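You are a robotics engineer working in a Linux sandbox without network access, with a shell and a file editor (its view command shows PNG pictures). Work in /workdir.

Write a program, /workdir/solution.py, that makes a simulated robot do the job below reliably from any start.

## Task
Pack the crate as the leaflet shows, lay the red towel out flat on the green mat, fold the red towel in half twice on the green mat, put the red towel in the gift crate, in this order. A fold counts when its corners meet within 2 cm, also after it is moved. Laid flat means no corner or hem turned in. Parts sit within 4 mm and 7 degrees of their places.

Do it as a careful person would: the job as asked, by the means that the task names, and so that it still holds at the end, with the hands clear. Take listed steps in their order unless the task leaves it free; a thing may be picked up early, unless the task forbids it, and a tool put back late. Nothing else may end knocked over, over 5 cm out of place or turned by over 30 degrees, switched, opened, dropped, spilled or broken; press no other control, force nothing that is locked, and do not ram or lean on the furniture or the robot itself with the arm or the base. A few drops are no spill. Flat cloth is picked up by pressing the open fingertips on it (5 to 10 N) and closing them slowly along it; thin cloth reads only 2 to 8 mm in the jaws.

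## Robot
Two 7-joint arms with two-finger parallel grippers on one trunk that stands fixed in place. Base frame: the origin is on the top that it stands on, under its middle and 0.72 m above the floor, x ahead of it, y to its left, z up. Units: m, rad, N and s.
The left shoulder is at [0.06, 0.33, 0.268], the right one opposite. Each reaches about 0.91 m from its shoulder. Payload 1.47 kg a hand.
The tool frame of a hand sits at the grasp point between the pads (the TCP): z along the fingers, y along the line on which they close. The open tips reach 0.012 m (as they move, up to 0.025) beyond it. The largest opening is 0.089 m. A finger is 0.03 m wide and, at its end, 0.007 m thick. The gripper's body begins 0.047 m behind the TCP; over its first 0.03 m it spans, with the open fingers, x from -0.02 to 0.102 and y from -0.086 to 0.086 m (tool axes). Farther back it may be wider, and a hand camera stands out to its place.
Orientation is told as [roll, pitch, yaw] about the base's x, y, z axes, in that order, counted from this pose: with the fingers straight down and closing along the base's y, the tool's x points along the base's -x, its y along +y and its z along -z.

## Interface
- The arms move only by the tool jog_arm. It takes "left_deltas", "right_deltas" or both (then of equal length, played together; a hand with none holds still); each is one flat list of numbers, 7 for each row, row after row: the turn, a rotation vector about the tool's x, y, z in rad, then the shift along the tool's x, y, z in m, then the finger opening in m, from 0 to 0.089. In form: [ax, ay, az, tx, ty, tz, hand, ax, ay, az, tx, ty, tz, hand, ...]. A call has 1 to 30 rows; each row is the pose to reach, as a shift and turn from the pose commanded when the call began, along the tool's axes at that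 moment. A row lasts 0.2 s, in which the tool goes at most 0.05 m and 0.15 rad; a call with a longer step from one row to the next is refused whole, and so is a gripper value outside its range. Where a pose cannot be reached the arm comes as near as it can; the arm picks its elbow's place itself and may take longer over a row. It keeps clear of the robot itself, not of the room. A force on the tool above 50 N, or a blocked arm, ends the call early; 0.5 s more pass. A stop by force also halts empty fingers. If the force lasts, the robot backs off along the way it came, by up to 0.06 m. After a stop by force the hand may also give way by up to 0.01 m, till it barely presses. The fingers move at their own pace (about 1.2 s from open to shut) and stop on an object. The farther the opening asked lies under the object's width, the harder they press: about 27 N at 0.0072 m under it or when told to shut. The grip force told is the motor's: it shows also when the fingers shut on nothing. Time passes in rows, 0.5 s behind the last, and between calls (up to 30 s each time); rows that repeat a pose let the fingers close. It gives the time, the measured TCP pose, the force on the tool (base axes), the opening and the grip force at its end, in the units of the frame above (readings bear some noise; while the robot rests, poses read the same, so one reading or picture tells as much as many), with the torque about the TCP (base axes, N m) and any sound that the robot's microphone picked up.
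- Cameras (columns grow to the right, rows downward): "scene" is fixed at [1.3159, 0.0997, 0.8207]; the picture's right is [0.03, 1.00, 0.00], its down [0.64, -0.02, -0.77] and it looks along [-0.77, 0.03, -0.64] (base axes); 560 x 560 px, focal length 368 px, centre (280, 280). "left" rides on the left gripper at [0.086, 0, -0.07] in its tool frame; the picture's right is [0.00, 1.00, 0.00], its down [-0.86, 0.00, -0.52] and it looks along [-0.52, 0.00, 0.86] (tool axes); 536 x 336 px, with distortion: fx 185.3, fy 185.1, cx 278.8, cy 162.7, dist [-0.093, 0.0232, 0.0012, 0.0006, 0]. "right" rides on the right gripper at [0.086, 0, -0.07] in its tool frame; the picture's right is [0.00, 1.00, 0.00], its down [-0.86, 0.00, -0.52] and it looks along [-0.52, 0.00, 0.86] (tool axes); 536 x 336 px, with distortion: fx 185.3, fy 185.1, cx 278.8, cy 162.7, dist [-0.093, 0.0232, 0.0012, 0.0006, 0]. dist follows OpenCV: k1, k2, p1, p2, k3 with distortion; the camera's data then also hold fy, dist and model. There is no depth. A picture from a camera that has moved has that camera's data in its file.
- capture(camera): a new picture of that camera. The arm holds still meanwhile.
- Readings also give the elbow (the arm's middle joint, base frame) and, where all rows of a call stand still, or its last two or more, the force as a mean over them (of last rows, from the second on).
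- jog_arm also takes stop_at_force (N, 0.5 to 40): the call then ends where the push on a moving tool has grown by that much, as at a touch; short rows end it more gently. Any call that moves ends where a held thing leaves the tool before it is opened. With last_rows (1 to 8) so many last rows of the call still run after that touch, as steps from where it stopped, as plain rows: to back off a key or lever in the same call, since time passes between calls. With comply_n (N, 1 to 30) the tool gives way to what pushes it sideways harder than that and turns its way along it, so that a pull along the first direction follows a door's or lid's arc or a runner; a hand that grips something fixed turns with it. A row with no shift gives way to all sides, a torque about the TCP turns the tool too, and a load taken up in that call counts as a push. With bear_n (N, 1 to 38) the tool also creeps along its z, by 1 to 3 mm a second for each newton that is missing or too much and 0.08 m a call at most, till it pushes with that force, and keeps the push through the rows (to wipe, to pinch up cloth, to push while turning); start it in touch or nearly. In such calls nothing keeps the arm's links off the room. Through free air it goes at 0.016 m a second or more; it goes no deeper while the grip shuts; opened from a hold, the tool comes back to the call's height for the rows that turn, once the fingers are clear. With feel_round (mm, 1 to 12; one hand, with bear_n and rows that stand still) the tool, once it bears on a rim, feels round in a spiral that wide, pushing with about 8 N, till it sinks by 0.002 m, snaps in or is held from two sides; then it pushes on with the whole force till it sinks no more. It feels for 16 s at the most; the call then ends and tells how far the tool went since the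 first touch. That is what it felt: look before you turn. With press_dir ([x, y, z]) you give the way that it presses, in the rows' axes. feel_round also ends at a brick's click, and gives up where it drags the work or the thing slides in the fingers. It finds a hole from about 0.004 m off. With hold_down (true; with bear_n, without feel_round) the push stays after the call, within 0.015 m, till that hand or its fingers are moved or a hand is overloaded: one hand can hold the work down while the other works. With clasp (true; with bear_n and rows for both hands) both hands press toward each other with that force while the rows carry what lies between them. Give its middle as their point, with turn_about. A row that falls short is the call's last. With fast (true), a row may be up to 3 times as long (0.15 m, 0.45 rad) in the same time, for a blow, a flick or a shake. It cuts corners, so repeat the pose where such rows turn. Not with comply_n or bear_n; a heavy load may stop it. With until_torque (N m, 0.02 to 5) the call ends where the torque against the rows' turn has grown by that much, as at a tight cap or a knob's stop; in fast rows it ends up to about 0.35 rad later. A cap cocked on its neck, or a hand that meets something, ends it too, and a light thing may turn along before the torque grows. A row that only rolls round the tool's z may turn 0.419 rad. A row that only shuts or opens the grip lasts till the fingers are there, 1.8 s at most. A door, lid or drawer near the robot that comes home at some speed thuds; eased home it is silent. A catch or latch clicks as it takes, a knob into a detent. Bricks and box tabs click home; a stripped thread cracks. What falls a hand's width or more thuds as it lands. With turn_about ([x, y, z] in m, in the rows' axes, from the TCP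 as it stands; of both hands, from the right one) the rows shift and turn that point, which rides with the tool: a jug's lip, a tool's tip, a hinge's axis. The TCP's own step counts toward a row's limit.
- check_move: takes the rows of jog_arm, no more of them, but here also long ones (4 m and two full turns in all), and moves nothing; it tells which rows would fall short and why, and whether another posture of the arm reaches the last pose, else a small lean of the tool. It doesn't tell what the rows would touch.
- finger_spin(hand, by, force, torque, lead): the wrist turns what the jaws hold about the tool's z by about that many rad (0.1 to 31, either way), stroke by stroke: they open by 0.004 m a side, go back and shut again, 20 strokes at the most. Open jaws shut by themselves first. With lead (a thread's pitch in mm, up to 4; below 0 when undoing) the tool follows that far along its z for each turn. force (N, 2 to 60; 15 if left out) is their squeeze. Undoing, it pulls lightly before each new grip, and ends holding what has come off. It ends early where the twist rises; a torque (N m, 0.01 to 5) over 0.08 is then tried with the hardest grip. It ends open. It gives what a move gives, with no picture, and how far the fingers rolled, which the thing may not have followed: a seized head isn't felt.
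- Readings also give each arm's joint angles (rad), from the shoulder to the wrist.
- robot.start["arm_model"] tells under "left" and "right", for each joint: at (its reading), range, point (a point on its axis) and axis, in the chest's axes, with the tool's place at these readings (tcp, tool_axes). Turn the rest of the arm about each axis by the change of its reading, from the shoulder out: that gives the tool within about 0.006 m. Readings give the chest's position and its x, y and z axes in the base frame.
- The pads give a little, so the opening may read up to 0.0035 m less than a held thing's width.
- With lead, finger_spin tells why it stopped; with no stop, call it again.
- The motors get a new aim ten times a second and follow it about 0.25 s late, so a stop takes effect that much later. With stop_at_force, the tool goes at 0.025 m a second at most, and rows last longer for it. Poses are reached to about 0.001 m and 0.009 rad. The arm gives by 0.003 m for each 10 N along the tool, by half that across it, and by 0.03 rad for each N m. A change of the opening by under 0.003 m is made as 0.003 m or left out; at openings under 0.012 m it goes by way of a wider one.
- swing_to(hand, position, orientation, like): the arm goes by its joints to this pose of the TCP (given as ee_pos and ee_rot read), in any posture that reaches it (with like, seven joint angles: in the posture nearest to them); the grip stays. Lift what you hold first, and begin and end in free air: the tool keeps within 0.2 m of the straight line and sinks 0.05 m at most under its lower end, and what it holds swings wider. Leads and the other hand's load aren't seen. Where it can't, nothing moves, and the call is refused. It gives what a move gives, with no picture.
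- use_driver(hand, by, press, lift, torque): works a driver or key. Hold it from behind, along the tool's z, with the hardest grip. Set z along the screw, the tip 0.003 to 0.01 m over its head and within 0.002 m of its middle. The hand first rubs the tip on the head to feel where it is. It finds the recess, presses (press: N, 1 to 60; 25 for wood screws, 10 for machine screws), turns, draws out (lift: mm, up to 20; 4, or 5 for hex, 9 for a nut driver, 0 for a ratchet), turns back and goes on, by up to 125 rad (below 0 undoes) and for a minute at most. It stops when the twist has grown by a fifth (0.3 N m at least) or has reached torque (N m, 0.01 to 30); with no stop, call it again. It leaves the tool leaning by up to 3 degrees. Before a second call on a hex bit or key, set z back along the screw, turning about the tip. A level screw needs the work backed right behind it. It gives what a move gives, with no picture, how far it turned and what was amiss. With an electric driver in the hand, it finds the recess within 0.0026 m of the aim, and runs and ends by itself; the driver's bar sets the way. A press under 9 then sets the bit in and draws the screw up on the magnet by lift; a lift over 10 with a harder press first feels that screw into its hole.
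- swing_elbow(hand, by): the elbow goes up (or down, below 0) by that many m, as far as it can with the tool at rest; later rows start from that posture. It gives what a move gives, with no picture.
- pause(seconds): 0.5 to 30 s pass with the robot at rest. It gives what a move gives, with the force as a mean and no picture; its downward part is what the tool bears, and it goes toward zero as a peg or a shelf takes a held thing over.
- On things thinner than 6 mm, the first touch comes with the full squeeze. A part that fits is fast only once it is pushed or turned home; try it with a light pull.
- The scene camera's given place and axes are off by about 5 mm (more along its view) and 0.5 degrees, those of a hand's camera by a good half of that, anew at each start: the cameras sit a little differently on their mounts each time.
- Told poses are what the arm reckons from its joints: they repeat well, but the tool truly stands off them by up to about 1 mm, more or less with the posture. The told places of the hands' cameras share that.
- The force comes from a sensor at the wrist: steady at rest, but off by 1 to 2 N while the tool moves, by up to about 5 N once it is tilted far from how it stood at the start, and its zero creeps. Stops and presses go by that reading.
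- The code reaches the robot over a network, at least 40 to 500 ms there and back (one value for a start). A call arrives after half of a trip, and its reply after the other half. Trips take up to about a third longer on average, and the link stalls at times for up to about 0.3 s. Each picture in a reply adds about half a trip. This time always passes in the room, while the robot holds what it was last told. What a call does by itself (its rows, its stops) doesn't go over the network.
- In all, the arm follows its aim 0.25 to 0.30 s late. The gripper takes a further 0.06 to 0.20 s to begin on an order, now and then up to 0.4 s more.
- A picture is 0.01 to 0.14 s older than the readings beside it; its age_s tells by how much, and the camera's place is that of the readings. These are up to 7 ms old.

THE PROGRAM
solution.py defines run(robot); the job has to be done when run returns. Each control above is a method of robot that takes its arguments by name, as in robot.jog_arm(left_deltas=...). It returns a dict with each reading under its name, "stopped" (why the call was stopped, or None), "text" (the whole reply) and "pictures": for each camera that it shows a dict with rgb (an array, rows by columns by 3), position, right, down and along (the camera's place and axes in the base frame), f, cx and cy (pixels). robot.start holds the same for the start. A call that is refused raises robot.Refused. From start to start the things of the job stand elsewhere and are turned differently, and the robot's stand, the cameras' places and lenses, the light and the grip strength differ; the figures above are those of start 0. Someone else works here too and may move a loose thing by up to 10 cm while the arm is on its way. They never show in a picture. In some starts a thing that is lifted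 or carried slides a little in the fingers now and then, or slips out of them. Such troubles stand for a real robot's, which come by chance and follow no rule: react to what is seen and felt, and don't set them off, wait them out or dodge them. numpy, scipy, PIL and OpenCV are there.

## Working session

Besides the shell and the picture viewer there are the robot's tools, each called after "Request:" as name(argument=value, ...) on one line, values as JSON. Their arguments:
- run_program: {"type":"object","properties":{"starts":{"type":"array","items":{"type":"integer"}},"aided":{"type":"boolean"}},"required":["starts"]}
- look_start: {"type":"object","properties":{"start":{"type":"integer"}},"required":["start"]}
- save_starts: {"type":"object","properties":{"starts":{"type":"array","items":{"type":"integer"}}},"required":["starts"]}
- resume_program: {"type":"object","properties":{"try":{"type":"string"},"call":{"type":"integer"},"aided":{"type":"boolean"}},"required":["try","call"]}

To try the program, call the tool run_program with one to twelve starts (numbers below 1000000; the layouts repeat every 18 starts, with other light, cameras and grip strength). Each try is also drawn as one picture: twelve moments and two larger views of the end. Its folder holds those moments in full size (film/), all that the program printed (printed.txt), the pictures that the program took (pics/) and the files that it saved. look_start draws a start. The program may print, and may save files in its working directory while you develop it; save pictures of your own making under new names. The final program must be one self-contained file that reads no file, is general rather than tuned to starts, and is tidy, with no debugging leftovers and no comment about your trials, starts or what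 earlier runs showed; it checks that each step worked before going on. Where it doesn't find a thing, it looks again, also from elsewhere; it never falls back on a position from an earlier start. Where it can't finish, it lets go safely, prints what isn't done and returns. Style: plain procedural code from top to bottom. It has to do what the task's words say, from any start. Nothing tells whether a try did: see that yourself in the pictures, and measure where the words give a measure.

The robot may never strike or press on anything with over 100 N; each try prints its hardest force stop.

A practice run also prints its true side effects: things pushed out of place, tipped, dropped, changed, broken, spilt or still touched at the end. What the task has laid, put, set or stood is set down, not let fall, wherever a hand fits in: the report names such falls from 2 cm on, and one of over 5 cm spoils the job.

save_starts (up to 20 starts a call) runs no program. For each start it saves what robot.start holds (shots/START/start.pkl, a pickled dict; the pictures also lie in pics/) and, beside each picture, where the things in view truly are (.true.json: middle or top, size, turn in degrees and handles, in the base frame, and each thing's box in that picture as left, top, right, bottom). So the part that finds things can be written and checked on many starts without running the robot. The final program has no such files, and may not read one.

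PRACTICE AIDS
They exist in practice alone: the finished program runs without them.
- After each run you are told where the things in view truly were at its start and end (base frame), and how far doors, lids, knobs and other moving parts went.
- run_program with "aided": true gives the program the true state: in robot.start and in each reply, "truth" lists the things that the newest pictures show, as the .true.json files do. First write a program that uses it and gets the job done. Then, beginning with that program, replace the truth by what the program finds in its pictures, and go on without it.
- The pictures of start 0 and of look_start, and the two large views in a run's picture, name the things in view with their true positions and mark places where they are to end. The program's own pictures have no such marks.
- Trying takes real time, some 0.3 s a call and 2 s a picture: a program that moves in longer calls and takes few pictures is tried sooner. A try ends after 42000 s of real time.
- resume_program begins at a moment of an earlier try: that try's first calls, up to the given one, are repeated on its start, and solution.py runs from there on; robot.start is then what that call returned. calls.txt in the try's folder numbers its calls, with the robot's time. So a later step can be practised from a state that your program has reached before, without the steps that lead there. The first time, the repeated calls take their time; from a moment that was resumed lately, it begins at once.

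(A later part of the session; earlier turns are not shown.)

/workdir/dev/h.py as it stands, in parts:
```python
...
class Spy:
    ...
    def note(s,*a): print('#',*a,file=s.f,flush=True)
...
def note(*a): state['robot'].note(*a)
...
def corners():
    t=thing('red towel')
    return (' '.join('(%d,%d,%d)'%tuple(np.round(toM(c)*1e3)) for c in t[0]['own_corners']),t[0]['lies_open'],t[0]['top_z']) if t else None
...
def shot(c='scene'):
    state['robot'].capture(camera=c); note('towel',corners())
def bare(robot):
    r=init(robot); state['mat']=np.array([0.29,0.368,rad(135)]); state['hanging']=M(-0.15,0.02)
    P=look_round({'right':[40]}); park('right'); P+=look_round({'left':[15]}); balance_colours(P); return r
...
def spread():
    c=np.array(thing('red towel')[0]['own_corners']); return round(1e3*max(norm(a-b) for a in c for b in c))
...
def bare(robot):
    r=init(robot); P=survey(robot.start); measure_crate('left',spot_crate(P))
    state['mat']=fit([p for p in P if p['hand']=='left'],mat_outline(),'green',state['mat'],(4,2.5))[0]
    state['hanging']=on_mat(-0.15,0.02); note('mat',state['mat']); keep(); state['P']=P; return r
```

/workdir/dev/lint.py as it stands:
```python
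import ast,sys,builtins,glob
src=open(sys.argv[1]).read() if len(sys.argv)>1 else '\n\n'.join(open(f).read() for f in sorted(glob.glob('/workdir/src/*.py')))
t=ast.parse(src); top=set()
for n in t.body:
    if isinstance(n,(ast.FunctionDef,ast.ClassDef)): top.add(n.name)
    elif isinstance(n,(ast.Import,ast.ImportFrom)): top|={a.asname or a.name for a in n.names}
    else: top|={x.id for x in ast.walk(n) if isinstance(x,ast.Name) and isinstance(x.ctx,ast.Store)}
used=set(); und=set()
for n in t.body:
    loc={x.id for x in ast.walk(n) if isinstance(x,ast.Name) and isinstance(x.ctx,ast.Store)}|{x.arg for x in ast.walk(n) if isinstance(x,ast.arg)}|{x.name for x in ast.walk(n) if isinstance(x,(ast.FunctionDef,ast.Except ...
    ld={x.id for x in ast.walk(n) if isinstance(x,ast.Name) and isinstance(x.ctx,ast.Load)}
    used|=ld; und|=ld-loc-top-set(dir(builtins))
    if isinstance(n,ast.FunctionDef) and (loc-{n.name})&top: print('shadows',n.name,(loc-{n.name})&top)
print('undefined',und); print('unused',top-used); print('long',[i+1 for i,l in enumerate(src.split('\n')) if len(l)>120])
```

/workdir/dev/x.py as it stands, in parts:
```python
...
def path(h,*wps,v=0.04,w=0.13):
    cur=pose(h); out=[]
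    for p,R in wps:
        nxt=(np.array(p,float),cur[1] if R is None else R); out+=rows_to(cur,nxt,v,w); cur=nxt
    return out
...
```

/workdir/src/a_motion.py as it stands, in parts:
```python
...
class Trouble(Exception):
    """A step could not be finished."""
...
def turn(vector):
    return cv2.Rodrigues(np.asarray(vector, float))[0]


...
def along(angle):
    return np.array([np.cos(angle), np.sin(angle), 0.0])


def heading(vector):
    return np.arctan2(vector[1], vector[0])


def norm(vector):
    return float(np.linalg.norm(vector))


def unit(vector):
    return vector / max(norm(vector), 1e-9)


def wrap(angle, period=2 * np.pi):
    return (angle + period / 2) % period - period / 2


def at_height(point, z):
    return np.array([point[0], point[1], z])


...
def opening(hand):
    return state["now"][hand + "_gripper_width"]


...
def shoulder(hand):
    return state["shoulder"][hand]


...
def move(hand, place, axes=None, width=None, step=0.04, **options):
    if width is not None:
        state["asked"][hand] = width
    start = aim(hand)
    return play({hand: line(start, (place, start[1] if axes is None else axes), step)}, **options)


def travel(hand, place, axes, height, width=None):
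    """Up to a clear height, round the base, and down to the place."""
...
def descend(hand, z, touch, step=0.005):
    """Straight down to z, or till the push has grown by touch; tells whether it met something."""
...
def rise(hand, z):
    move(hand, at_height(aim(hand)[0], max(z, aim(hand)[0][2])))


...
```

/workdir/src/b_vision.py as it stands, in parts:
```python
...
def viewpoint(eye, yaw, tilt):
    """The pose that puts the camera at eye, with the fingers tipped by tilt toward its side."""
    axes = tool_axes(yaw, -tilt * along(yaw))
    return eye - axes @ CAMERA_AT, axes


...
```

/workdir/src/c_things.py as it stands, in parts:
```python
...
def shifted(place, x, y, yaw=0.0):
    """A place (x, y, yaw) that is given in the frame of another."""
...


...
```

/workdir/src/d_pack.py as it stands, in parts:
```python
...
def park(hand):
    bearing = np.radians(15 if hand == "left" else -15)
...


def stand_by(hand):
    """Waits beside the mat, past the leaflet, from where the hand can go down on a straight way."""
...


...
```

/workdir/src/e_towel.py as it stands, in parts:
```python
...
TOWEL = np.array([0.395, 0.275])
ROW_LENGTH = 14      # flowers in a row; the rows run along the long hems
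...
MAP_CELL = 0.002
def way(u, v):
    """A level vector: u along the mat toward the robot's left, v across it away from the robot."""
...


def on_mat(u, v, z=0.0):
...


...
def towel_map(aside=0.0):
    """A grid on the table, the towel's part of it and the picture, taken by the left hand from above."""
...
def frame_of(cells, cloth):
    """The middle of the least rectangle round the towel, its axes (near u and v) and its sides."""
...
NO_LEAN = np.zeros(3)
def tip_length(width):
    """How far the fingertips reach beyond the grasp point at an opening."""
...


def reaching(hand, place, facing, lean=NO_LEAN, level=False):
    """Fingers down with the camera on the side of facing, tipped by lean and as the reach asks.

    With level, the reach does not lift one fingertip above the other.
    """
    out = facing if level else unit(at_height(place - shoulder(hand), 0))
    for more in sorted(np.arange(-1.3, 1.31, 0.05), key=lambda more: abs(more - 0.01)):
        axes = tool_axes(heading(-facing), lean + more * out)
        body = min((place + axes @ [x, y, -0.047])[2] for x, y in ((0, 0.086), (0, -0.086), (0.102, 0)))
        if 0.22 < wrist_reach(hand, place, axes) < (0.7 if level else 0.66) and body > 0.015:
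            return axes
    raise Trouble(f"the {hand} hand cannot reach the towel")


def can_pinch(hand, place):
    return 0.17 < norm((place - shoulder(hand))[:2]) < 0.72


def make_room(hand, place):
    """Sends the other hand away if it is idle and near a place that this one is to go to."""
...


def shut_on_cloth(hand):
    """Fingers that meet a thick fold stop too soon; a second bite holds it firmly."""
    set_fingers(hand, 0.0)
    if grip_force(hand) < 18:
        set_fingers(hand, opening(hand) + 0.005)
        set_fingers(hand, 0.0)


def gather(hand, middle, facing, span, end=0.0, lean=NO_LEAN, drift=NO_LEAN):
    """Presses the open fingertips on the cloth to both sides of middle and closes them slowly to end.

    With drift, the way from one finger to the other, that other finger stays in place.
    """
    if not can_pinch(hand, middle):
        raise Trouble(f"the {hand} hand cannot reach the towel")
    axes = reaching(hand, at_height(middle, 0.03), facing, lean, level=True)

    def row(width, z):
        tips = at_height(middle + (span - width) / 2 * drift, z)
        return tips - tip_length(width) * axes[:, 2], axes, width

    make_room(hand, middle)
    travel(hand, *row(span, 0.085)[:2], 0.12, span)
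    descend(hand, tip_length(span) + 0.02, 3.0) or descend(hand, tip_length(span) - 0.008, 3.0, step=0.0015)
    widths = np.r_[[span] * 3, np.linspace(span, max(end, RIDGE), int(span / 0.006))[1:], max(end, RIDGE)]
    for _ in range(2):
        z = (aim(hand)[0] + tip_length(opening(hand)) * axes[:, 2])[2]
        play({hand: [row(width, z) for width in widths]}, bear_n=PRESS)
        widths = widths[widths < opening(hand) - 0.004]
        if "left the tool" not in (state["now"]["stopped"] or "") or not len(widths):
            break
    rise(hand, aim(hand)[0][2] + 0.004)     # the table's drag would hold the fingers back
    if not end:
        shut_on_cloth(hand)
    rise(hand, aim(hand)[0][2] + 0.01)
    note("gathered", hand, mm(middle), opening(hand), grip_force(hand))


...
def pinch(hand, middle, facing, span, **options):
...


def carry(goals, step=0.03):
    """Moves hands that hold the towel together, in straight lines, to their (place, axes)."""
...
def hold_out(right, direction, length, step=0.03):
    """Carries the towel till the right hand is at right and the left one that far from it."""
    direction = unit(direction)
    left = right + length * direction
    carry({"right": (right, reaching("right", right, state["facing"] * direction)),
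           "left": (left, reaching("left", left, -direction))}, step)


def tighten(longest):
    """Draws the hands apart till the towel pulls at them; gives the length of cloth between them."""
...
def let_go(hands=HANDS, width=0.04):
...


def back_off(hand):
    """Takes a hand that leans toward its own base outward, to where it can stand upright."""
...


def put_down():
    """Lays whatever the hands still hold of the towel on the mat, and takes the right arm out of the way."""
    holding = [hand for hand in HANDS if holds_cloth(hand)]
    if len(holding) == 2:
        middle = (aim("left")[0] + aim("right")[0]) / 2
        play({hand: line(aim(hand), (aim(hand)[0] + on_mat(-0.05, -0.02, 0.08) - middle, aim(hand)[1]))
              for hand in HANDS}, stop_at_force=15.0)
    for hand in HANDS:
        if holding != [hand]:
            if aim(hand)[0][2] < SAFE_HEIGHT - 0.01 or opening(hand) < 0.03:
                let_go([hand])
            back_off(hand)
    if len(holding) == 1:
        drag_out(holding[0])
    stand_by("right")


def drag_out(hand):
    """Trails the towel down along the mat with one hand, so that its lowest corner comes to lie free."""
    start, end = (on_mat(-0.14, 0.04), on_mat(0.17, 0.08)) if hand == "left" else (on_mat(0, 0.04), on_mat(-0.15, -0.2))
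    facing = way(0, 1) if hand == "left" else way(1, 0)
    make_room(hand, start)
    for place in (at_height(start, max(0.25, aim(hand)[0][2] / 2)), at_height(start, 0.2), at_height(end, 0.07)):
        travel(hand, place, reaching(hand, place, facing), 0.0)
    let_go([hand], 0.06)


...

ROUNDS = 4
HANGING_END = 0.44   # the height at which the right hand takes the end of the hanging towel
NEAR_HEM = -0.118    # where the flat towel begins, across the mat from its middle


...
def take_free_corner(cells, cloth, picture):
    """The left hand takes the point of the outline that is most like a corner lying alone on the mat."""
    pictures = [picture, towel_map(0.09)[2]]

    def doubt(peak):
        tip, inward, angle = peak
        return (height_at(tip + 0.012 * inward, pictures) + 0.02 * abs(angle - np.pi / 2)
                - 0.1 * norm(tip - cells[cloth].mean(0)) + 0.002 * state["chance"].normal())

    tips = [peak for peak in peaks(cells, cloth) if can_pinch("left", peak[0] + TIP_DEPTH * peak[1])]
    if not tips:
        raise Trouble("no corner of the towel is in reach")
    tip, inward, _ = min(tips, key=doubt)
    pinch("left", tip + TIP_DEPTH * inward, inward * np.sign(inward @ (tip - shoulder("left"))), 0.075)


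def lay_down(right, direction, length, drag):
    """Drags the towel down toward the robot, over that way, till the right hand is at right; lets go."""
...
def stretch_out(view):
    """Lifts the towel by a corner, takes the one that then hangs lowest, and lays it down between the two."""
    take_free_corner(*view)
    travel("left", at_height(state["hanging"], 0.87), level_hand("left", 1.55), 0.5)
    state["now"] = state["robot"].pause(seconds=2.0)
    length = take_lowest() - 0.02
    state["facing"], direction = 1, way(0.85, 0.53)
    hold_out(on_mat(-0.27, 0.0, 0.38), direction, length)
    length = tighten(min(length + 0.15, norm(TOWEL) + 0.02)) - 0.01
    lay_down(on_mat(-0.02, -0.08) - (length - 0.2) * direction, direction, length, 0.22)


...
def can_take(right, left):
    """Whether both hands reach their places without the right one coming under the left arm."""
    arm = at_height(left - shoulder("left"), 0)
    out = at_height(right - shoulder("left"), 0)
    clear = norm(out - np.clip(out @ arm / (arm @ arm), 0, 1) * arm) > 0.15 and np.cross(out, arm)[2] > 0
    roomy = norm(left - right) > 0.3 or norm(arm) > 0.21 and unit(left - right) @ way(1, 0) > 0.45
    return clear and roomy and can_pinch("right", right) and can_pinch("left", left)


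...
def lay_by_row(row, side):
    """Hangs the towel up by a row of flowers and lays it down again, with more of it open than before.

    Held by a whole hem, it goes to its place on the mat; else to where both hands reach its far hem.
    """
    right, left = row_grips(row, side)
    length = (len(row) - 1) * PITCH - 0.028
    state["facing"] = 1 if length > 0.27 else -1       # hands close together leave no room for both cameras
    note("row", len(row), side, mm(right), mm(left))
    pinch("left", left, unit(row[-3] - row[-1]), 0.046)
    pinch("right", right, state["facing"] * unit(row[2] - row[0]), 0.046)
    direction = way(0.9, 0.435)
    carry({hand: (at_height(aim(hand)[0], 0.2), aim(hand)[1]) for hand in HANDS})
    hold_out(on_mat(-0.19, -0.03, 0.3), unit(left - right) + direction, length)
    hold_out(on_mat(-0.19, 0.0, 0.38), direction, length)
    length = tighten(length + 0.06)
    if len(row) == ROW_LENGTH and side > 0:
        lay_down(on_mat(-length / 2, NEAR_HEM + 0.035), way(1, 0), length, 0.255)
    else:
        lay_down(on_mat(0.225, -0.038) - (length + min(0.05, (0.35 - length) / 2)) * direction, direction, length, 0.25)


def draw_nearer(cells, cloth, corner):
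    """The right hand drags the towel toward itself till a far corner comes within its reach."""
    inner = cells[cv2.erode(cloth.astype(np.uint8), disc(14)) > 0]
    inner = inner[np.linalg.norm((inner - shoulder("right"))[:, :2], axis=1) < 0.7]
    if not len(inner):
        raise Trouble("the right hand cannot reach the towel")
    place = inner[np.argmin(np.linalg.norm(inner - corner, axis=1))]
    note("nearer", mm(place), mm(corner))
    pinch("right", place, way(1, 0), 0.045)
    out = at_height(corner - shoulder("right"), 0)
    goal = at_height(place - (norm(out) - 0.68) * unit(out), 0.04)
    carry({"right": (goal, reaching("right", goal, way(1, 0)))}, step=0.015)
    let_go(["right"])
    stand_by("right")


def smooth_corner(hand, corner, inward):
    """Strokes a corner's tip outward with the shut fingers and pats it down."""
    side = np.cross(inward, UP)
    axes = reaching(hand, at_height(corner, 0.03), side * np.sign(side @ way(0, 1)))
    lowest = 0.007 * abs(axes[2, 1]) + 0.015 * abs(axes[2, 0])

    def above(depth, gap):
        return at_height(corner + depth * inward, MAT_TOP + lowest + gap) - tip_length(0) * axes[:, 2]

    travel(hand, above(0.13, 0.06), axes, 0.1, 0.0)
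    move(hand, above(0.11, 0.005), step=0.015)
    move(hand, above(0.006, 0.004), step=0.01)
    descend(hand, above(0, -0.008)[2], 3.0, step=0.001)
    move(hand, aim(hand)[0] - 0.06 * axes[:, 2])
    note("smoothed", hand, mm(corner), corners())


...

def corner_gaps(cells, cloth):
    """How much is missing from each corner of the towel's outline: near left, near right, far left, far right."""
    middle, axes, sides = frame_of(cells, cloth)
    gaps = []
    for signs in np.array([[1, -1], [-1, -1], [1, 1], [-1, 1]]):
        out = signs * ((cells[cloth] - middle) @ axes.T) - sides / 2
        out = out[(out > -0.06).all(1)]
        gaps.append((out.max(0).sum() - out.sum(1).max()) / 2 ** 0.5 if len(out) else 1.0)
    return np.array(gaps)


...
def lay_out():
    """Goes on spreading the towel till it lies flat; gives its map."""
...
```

```bash
cd /workdir; python - <<'EOF'
s=open('src/e_towel.py').read()
def cut(s,a,b,new):
    i=s.index(a); j=s.index(b,i) if b else len(s); return s[:i]+new+s[j:]
def rep(s,a,b):
    assert s.count(a)==1,(a,s.count(a)); return s.replace(a,b)
s=rep(s,"(0.7 if level else 0.66)","(0.71 if level else 0.66)")
s=rep(s,"[:2]) < 0.72\n","[:2]) < 0.705\n")
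s=rep(s,'''def shut_on_cloth(hand):''','''def approach(hand, place, axes, width):
    """Goes to a pose low over the mat; from far off, by way of the place past the leaflet."""
    make_room(hand, place)
    if hand == "right" and norm((aim(hand)[0] - on_mat(0, 0))[:2]) > 0.45:
        stand_by(hand)
    travel(hand, place, axes, 0.12, width)


def shut_on_cloth(hand):''')
s=rep(s,'''    make_room(hand, middle)
    travel(hand, *row(span, 0.085)[:2], 0.12, span)
''','''    approach(hand, *row(span, above))
''')
s=rep(s,"lean=NO_LEAN, drift=NO_LEAN):","lean=NO_LEAN, drift=NO_LEAN, above=0.045):")
s=rep(s,"    descend(hand, tip_length(span) + 0.02, 3.0) or descend(hand, tip_length(span) - 0.008, 3.0, step=0.0015)\n",
"    descend(hand, tip_length(span) + 0.015, 3.0) or descend(hand, tip_length(span) - 0.008, 3.0, step=0.0015)\n")
s=rep(s,"(tip - shoulder(\"left\"))), 0.075)","(tip - shoulder(\"left\"))), 0.075, above=0.08)")
s=rep(s,"aim(hand)[0][2] + 0.004)     # the table's drag","aim(hand)[0][2] + 0.0065)     # the table's drag")
s=rep(s,'''    carry({"right": (right, reaching("right", right, state["facing"] * direction)),
           "left": (left, reaching("left", left, -direction))}, step)''','''    carry({"right": (right, reaching("right", right, direction)),
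           "left": (left, reaching("left", left, state["facing"] * direction))}, step)''')
s=cut(s,'    for hand in HANDS:\n        if holding != [hand]:','def drag_out','''    for hand in HANDS[::-1]:
        if holding != [hand] and opening(hand) < 0.03:
            let_go([hand])
    if holding != ["right"]:
        rise("right", 0.2)
        park("right")
    if holding != ["left"]:
        back_off("left")
    if len(holding) == 1:
        drag_out(holding[0])
    if holding == ["right"]:
        stand_by("right")


''')
s=rep(s,"on_mat(-0.15, -0.2))","on_mat(-0.12, -0.16))")
s=rep(s,'''    state["facing"], direction = 1, way(0.85, 0.53)
    hold_out(on_mat(-0.27, 0.0, 0.38), direction, length)''','''    state["facing"], direction = -1, way(0.64, 0.77)
    hold_out(on_mat(-0.28, -0.07, 0.38), direction, length)''')
s=rep(s,"lay_down(on_mat(-0.02, -0.08) - (length - 0.2) * direction, direction, length, 0.22)","lay_down(on_mat(-0.125, -0.22), direction, length, 0.22)")
s=rep(s,'''    roomy = norm(left - right) > 0.3 or norm(arm) > 0.21 and unit(left - right) @ way(1, 0) > 0.45
''','''    roomy = norm(left - right) > 0.27 or norm(arm) > 0.22
''')
s=cut(s,'    state["facing"] = 1 if length > 0.27','def draw_nearer','''    state["facing"] = -1 if length > 0.27 else 1       # hands close together leave no room for both cameras
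    note("row", len(row), side, mm(right), mm(left))
    pinch("left", left, state["facing"] * unit(row[-1] - row[-3]), 0.046)
    pinch("right", right, unit(row[2] - row[0]), 0.046)
    carry({hand: (at_height(aim(hand)[0], 0.2), aim(hand)[1]) for hand in HANDS})
    share = np.interp(length, [0.17, 0.34], [0, 1])    # a short row goes down aslant, past the left arm's foot
    direction = along(state["mat"][2] - 0.87 + 0.42 * share)
    hold_out(on_mat(-0.19, -0.02, 0.36), unit(left - right) + 2 * direction, length)
    length = tighten(length + 0.06)
    if len(row) == ROW_LENGTH and side > 0:
        lay_down(on_mat(-0.012 - length / 2, -0.058), way(1, 0.02), length, 0.25)
    else:
        lay_down(on_mat(-0.05 - 0.04 * share, -0.14 - 0.05 * share), direction, length, 0.25)


''')
s=rep(s,"NEAR_HEM = -0.118    # where the flat towel begins, across the mat from its middle\n","")
s=cut(s,'def smooth_corner','def corner_gaps','''def smooth_corner(hand, corner, inward, facing):
    """Strokes a corner's tip outward with the shut fingers and pats it down."""
    axes = reaching(hand, at_height(corner, 0.03), facing)
    lowest = 0.007 * abs(axes[2, 1]) + 0.015 * abs(axes[2, 0])

    def above(depth, gap):
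        return at_height(corner + depth * inward, MAT_TOP + lowest + gap) - tip_length(0) * axes[:, 2]

    approach(hand, above(0.13, 0.06), axes, 0.0)
    move(hand, above(0.11, 0.005), step=0.015)
    move(hand, above(0.008, 0.004), step=0.01)
    descend(hand, above(0, -0.008)[2], 3.0, step=0.001)
    move(hand, aim(hand)[0] - 0.06 * axes[:, 2])
    note("smoothed", hand, mm(corner), corners())


def smooth_near_corners(cells, cloth):
    middle, axes, _ = frame_of(cells, cloth)
    far = np.percentile(cells[cloth] @ axes[1], 98.5) + 0.004
    for hand, side in (("left", 1), ("right", -1)):
        corner = middle + side * (TOWEL[0] / 2 - 0.008) * axes[0] + (far - TOWEL[1] - middle @ axes[1]) * axes[1]
        inward = unit(axes[1] - 0.3 * side * axes[0])
        while norm((corner - shoulder(hand))[:2]) < 0.09:
            corner = corner + 0.002 * inward
        smooth_corner(hand, corner, inward, axes[1])
        back_off(hand)
    stand_by("right")


''')
s=s.replace("ROUNDS = 4","ROUNDS = 6")
open('src/e_towel.py','w').write(s)
open('src/f_fold.py','w').write('''# ---------------------------------------------------------------- folding it and putting it away

def drape(direction, path):
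    """Lifts the line that the hands hold, so that the two halves hang together, and trails them down.

    The hands turn till their line has that direction. Each step of the path gives the place of its
    middle on the mat, how each hand leans, and the speed.
    """
    held = {hand: aim(hand) for hand in HANDS}
    half = at_height(held["left"][0] - held["right"][0], 0) / 2
    twist = turn(wrap(heading(direction) - heading(half)) * UP)
    for number, (middle, leans, step) in enumerate(path):
        carry({hand: (on_mat(*middle) + side * twist @ half, turn(np.cross(lean, UP)) @ twist @ held[hand][1])
               for hand, side, lean in zip(HANDS, (1, -1), leans)}, step)
        if number == 1:
            state["now"] = state["robot"].pause(seconds=1.5)
            note("hangs", corners())
    let_go(width=0.028)
    stand_by("right")


def measure_fold(size):
    """The frame of the folded towel; too large an outline tells that its corners have not met."""
    cells, cloth, _ = towel_map(-0.1)
    frame = middle, _, sides = frame_of(cells, cloth)
    note("folded", mm(middle), sides - size, round(cloth.sum() * MAP_CELL ** 2 / sides.prod(), 3), corner_gaps(cells, cloth), spread())
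    if np.abs(sides - size).max() > 0.03:
        raise Trouble("the corners of the fold do not meet")
    return frame


def fold_once(middle, axes, sides):
    """Folds the short hems onto each other; they end toward the left."""
    for hand, side in zip(HANDS, (1, -1)):
        pinch(hand, middle + side * (sides[1] / 2 - 0.025) * axes[1], axes[1], 0.042)
    aside, ahead = (NO_LEAN, way(0.6, 0)), (way(-0.3, 0),) * 2      # the right wrist keeps off the left arm
    drape(way(0, 1), (((-0.01, 0.016, 0.12), (NO_LEAN, way(0.3, 0)), 0.03), ((0.0, 0.016, 0.24), aside, 0.03),
                      ((0.02, 0.016, 0.22), aside, 0.03), ((-0.03, 0.016, 0.17), (NO_LEAN, way(0.4, 0)), 0.015),
                      ((-0.18, 0.016, 0.04), ahead, 0.02)))
    return measure_fold(TOWEL / (2, 1))


def fold_again(middle, axes, sides):
    """Folds the long hems onto each other; the four corners end on the near left.

    Fingers only pick up the top layer, so at the open end that layer is first pushed back.
    """
    middle = middle - 0.004 * axes[1]       # the half that ends below has the longer way round the bend
    open_end, fold = (middle + side * sides[0] / 2 * axes[0] for side in (1, -1))
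    gather("left", open_end - 0.044 * axes[0], axes[1], 0.06, end=0.02, drift=-axes[0])
    pinch("left", open_end - 0.026 * axes[0], axes[0], 0.05, lean=-0.25 * axes[0])
    pinch("right", fold + 0.011 * axes[0], -axes[0], 0.05)
    drape(way(1, 0), [((-0.125, v, z), (way(0, lean),) * 2, step) for v, z, lean, step in (
        (0.02, 0.12, 0.0, 0.03), (-0.07, 0.19, 0.0, 0.03), (-0.08, 0.16, 0.0, 0.03), (-0.04, 0.115, 0.1, 0.015),
        (0.055, 0.04, 0.3, 0.02))])
    return measure_fold(TOWEL / 2)


def stow(middle, axes, sides):
    """Carries the folded towel by its four corners and trails it down into the crate's large compartment."""
    centre = at_height(shifted(state["crate"], 0, (SIDE_GROOVES_Y + HALF_DEPTH) / 2), 0)
    twist = turn(wrap(state["crate"][2] - heading(axes[0]), np.pi) * UP)
    tip, inward = (sides[0] * axes[0] - sides[1] * axes[1]) / 2, unit(axes[1] - axes[0])
    pinch("left", middle + tip + 0.028 * inward, inward, OPEN)
    hand_axes, length = aim("left")[1], 2 * norm(tip)
    carry({"left": (at_height(middle - 0.4 * tip, length + 0.06), hand_axes)}, 0.02)
    start = centre - 1.08 * twist @ tip
    travel("left", at_height(start, length + 0.07), twist @ hand_axes, 0.0)
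    state["now"] = state["robot"].pause(seconds=1.0)
    carry({"left": (at_height(start, length), twist @ hand_axes)}, 0.015)
    end = centre + twist @ (tip + 0.028 * inward)
    carry({"left": (at_height(end, 0.04), twist @ hand_axes)}, 0.012)
    let_go(["left"], 0.03)
    note("stowed", corners(), spread())
    move("left", at_height(end - 0.016 * twist @ inward, 0.09), width=0.0)
    descend("left", 0.025, 3.0, step=0.003)
    rise("left", 0.2)
    note("patted", corners(), spread())
''')
EOF
python dev/lint.py; cat > solution.py <<'EOF'
import sys; sys.path.insert(0,'/workdir')
from dev.h import *
@guarded
def run(robot):
    r=bare(robot)
    f=frame_of(*lay_out()); note('FLAT',mm(f[0]),f[2],corners())
    stow(*fold_again(*fold_once(*f)))
    travel('left',*viewpoint(M(0.385,0.06,0.25),rad(-135),0.35),0.12,OPEN); shot('left')
EOF
sed -n '/^def put_down/,/^def drag_out/p' src/e_towel.py
```

```text
undefined {'thing', 'note', 'mm', 'spread', 'corners'}
unused {'measure_crate', 'take_tin', 'board_yaws', 'fold_again', 'fold_once', 'take_board', 'put_board', 'spot_tin', 'spot_crate', 'lay_out', 'survey', 'measure_boards', 'put_tin', 'stow'}
long [813, 881, 1182, 1475]
def put_down():
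    """Lays whatever the hands still hold of the towel on the mat, and takes the right arm out of the way."""
    holding = [hand for hand in HANDS if holds_cloth(hand)]
    if len(holding) == 2:
        middle = (aim("left")[0] + aim("right")[0]) / 2
        play({hand: line(aim(hand), (aim(hand)[0] + on_mat(-0.05, -0.02, 0.08) - middle, aim(hand)[1]))
              for hand in HANDS}, stop_at_force=15.0)
    for hand in HANDS[::-1]:
        if holding != [hand] and opening(hand) < 0.03:
            let_go([hand])
    if holding != ["right"]:
        rise("right", 0.2)
        park("right")
    if holding != ["left"]:
        back_off("left")
    if len(holding) == 1:
        drag_out(holding[0])
    if holding == ["right"]:
        stand_by("right")


def drag_out(hand):
```

Request:
run_program(starts=[1,3,4,5,6,8], aided=true)

```text
start 1: the program ran to its end; ended at 725 s after 308 calls; force stops 0; side effects: none; picture: runs/074_start1/film.png
truly, at the start (base frame, m): long divider middle [0.544, 0.057, 0.031], turned -135.0 degrees; short divider middle [0.47, 0.067, 0.031], turned -135.0 degrees; short divider middle [0.428, 0.11, 0.031], turned -135.0 degrees; greeting board middle [0.527, 0.166, 0.049], turned 135.0 degrees; tea tin middle [0.587, 0.246, 0.035], turned -74.0 degrees; candle tin middle [0.721, 0.116, 0.031], turned 111.0 degrees; cocoa tin middle [0.589, -0.099, 0.033], turned 148.0 degrees; red towel middle [0.315, 0.428, 0.024], its own corners [[0.346, 0.415, 0.004], [0.229, 0.489, 0.004], [0.356, 0.358, 0.047], [0.421, 0.341, 0.004]], 22% lying open; green mat top [0.29, 0.368, 0.003], turned 135.0 degrees; gift crate top [0.064, 0.686, 0.005], turned 135.0 degrees; gift crate leaflet middle [0.364, -0.171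, 0.133], turned 135.0 degrees
truly, at the end (base frame, m): long divider middle [0.544, 0.057, 0.031], turned -135.0 degrees; short divider middle [0.47, 0.067, 0.031], turned -135.0 degrees; short divider middle [0.428, 0.11, 0.031], turned -135.0 degrees; greeting board middle [0.527, 0.166, 0.049], turned 135.0 degrees; tea tin middle [0.587, 0.246, 0.035], turned -74.0 degrees; candle tin middle [0.721, 0.116, 0.031], turned 111.0 degrees; cocoa tin middle [0.589, -0.099, 0.033], turned 148.0 degrees; red towel middle [0.316, 0.342, 0.019], its own corners [[0.386, 0.173, 0.013], [0.358, 0.529, 0.032], [0.307, 0.389, 0.033], [0.403, 0.201, 0.008]], 36% lying open; green mat top [0.29, 0.368, 0.003], turned 135.0 degrees; gift crate top [0.064, 0.686, 0.005], turned 135.0 degrees; gift crate middle [0.032, 0.654, 0.021], turned 135.0 degrees; gift crate leaflet middle [0.364, -0.171, 0.133], turned 135.0 degrees
Once more: the towel could not be carried on
Once more: the towel does not hang from both hands

start 3: the program ran to its end; ended at 484 s after 258 calls; force stops 0; side effects: none; picture: runs/074_start3/film.png
truly, at the start (base frame, m): long divider middle [0.544, 0.057, 0.031], turned -135.0 degrees; short divider middle [0.47, 0.067, 0.031], turned -135.0 degrees; short divider middle [0.428, 0.11, 0.031], turned -135.0 degrees; greeting board middle [0.527, 0.166, 0.049], turned 135.0 degrees; tea tin middle [0.704, 0.18, 0.035], turned 71.0 degrees; candle tin middle [0.596, 0.281, 0.031], turned -21.0 degrees; cocoa tin middle [0.632, 0.0, 0.033], turned 160.0 degrees; red towel middle [0.345, 0.393, 0.025], its own corners [[0.368, 0.409, 0.005], [0.255, 0.412, 0.004], [0.386, 0.334, 0.051], [0.486, 0.324, 0.004]],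 22% lying open; green mat top [0.29, 0.368, 0.003], turned 135.0 degrees; gift crate top [0.064, 0.686, 0.005], turned 135.0 degrees; gift crate leaflet middle [0.363, -0.118, 0.133], turned 138.0 degrees
truly, at the end (base frame, m): long divider middle [0.544, 0.057, 0.031], turned -135.0 degrees; short divider middle [0.47, 0.067, 0.031], turned -135.0 degrees; short divider middle [0.428, 0.11, 0.031], turned -135.0 degrees; greeting board middle [0.527, 0.166, 0.049], turned 135.0 degrees; tea tin middle [0.704, 0.18, 0.035], turned 71.0 degrees; candle tin middle [0.596, 0.281, 0.031], turned -21.0 degrees; cocoa tin middle [0.632, 0.0, 0.033], turned 160.0 degrees; red towel middle [0.342, 0.37, 0.011], its own corners [[0.45, 0.207, 0.006], [0.435, 0.454, 0.017], [0.346, 0.353, 0.011], [0.244, 0.226, 0.012]], 57% lying open; green mat top [0.29, 0.368, 0.003], turned 135.0 degrees; gift crate top [0.064, 0.686, 0.005], turned 135.0 degrees; gift crate leaflet middle [0.363, -0.118, 0.133], turned 138.0 degrees; gift crate middle [0.032, 0.654, 0.021], turned 135.0 degrees
Once more: the hanging corner was missed
Once more: the right hand did not get hold of the towel

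start 4: the program ran to its end; ended at 425 s after 199 calls; force stops 0; side effects: none; picture: runs/074_start4/film.png
truly, at the start (base frame, m): long divider middle [0.544, 0.056, 0.031], turned -135.0 degrees; short divider middle [0.47, 0.067, 0.031], turned -135.0 degrees; short divider middle [0.428, 0.11, 0.031], turned -135.0 degrees; greeting board middle [0.527, 0.166, 0.049], turned 135.0 degrees; tea tin middle [0.633, 0.214, 0.035], turned 68.0 degrees; candle tin middle [0.66, 0.045, 0.031], turned -8.0 degrees; cocoa tin middle [0.594, 0.297, 0.033], turned 142.0 degrees; red towel middle [0.341, 0.31, 0.024], its own corners [[0.371, 0.285, 0.006], [0.25, 0.334, 0.004], [0.396, 0.256, 0.041], [0.481, 0.24, 0.004]], 23% lying open; green mat top [0.29, 0.368, 0.003], turned 135.0 degrees; gift crate top [0.064, 0.686, 0.005], turned 135.0 degrees; gift crate leaflet middle [0.378, -0.112, 0.133], turned 135.0 degrees
truly, at the end (base frame, m): long divider middle [0.544, 0.056, 0.031], turned -135.0 degrees; short divider middle [0.47, 0.067, 0.031], turned -135.0 degrees; short divider middle [0.428, 0.11, 0.031], turned -135.0 degrees; greeting board middle [0.527, 0.166, 0.049], turned 135.0 degrees; tea tin middle [0.633, 0.214, 0.035], turned 68.0 degrees; candle tin middle [0.66, 0.045, 0.031], turned -8.0 degrees; cocoa tin middle [0.594, 0.297, 0.033], turned 142.0 degrees; red towel middle [0.274, 0.348, 0.005], its own corners [[0.346, 0.575, 0.004], [0.451, 0.195, 0.004], [0.248, 0.144, 0.008], [0.153, 0.502, 0.008]], 88% lying open; green mat top [0.29, 0.368, 0.003], turned 135.0 degrees; gift crate top [0.064, 0.686, 0.005], turned 135.0 degrees; gift crate middle [0.032, 0.654, 0.021], turned 135.0 degrees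; gift crate leaflet middle [0.378, -0.112, 0.133], turned 135.0 degrees

start 5: the program ran to its end; ended at 433 s after 193 calls; force stops 0; side effects: none; picture: runs/074_start5/film.png
truly, at the start (base frame, m): long divider middle [0.544, 0.056, 0.031], turned -135.0 degrees; short divider middle [0.47, 0.067, 0.031], turned -135.0 degrees; short divider middle [0.428, 0.11, 0.031], turned -135.0 degrees; greeting board middle [0.527, 0.166, 0.049], turned 135.0 degrees; tea tin middle [0.586, -0.022, 0.035], turned -142.0 degrees; candle tin middle [0.58, 0.261, 0.031], turned -117.0 degrees; cocoa tin middle [0.718, 0.091, 0.033], turned 60.0 degrees; red towel middle [0.299, 0.305, 0.024], its own corners [[0.327, 0.315, 0.004], [0.226, 0.309, 0.004], [0.358, 0.266, 0.037], [0.448, 0.267, 0.004]], 23% lying open; green mat top [0.29, 0.368, 0.003], turned 135.0 degrees; gift crate leaflet middle [0.391, -0.132, 0.133], turned 136.0 degrees
truly, at the end (base frame, m): long divider middle [0.544, 0.056, 0.031], turned -135.0 degrees; short divider middle [0.47, 0.067, 0.031], turned -135.0 degrees; short divider middle [0.428, 0.11, 0.031], turned -135.0 degrees; greeting board middle [0.528, 0.166, 0.049], turned 135.0 degrees; tea tin middle [0.586, -0.022, 0.035], turned -142.0 degrees; candle tin middle [0.58, 0.261, 0.031], turned -117.0 degrees; cocoa tin middle [0.718, 0.091, 0.033], turned 60.0 degrees; red towel middle [0.327, 0.382, 0.005], its own corners [[0.274, 0.611, 0.004], [0.548, 0.329, 0.004], [0.389, 0.204, 0.012], [0.135, 0.459, 0.011]], 84% lying open; green mat top [0.29, 0.368, 0.003], turned 135.0 degrees; gift crate top [0.064, 0.686, 0.005], turned 135.0 degrees; gift crate middle [0.032, 0.654, 0.021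], turned 135.0 degrees; gift crate leaflet middle [0.391, -0.132, 0.133], turned 136.0 degrees

start 6: the program ran to its end; ended at 526 s after 248 calls; force stops 0; side effects: none; picture: runs/074_start6/film.png
truly, at the start (base frame, m): long divider middle [0.544, 0.056, 0.031], turned -135.0 degrees; short divider middle [0.47, 0.067, 0.031], turned -135.0 degrees; short divider middle [0.428, 0.11, 0.031], turned -135.0 degrees; greeting board middle [0.527, 0.166, 0.049], turned 135.0 degrees; tea tin middle [0.659, 0.205, 0.035], turned 63.0 degrees; candle tin middle [0.732, 0.087, 0.031], turned -92.0 degrees; cocoa tin middle [0.581, 0.294, 0.033], turned 139.0 degrees; red towel middle [0.275, 0.424, 0.024], its own corners [[0.296, 0.447, 0.008], [0.186, 0.438, 0.004], [0.331, 0.379, 0.041], [0.411, 0.383, 0.004]], 23% lying open; green mat top [0.29, 0.368, 0.003], turned 135.0 degrees; gift crate top [0.064, 0.686, 0.005], turned 135.0 degrees; gift crate leaflet middle [0.354, -0.123, 0.133], turned 142.0 degrees; gift crate middle [0.032, 0.654, 0.021], turned 135.0 degrees
truly, at the end (base frame, m): long divider middle [0.544, 0.056, 0.031], turned -135.0 degrees; short divider middle [0.47, 0.067, 0.031], turned -135.0 degrees; short divider middle [0.428, 0.11, 0.031], turned -135.0 degrees; greeting board middle [0.527, 0.166, 0.049], turned 135.0 degrees; tea tin middle [0.659, 0.205, 0.035], turned 63.0 degrees; candle tin middle [0.732, 0.087, 0.031], turned -92.0 degrees; cocoa tin middle [0.581, 0.294, 0.033], turned 139.0 degrees; red towel middle [0.264, 0.382, 0.005], its own corners [[0.437, 0.215, 0.007], [0.353, 0.591, 0.021], [0.091, 0.537, 0.007], [0.169, 0.168, 0.003]], 97% lying open; green mat top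 [0.29, 0.368, 0.003], turned 135.0 degrees; gift crate top [0.059, 0.691, 0.005], turned 134.0 degrees; gift crate middle [0.027, 0.659, 0.021], turned 134.0 degrees; gift crate leaflet middle [0.354, -0.123, 0.133], turned 142.0 degrees

start 8: the program ran to its end; ended at 528 s after 261 calls; force stops 0; side effects: none; picture: runs/074_start8/film.png
truly, at the start (base frame, m): long divider middle [0.544, 0.056, 0.031], turned -135.0 degrees; short divider middle [0.47, 0.067, 0.031], turned -135.0 degrees; short divider middle [0.428, 0.11, 0.031], turned -135.0 degrees; greeting board middle [0.527, 0.166, 0.049], turned 135.0 degrees; tea tin middle [0.624, 0.257, 0.035], turned -10.0 degrees; candle tin middle [0.757, 0.058, 0.031], turned -79.0 degrees; cocoa tin middle [0.55, -0.033, 0.033], turned 14.0 degrees; red towel middle [0.258, 0.347, 0.027], its own corners [[0.285, 0.37, 0.005], [0.183, 0.369, 0.004], [0.299, 0.282, 0.043], [0.373, 0.28, 0.004]], 21% lying open; green mat top [0.29, 0.368, 0.003], turned 135.0 degrees; gift crate top [0.064, 0.686, 0.005], turned 135.0 degrees; gift crate leaflet middle [0.374, -0.138, 0.133], turned 139.0 degrees
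truly, at the end (base frame, m): long divider middle [0.544, 0.056, 0.031], turned -135.0 degrees; short divider middle [0.47, 0.067, 0.031], turned -135.0 degrees; short divider middle [0.428, 0.11, 0.031], turned -135.0 degrees; greeting board middle [0.527, 0.166, 0.049], turned 135.0 degrees; tea tin middle [0.624, 0.257, 0.035], turned -10.0 degrees; candle tin middle [0.757, 0.058, 0.031], turned -79.0 degrees; cocoa tin middle [0.55, -0.033, 0.033], turned 14.0 degrees; red towel middle [0.336, 0.341, 0.018], its own corners [[0.407, 0.502, 0.004], [0.38, 0.22, 0.004], [0.346, 0.198, 0.004], [0.348, 0.402, 0.012]], 38% lying open; green mat top [0.29, 0.368, 0.003], turned 135.0 degrees; gift crate top [0.064, 0.686, 0.005], turned 135.0 degrees; gift crate leaflet middle [0.374, -0.138, 0.133], turned 139.0 degrees; gift crate middle [0.032, 0.654, 0.021], turned 135.0 degrees
Once more: the left hand did not get hold of the towel
Once more: the towel does not hang from both hands
```

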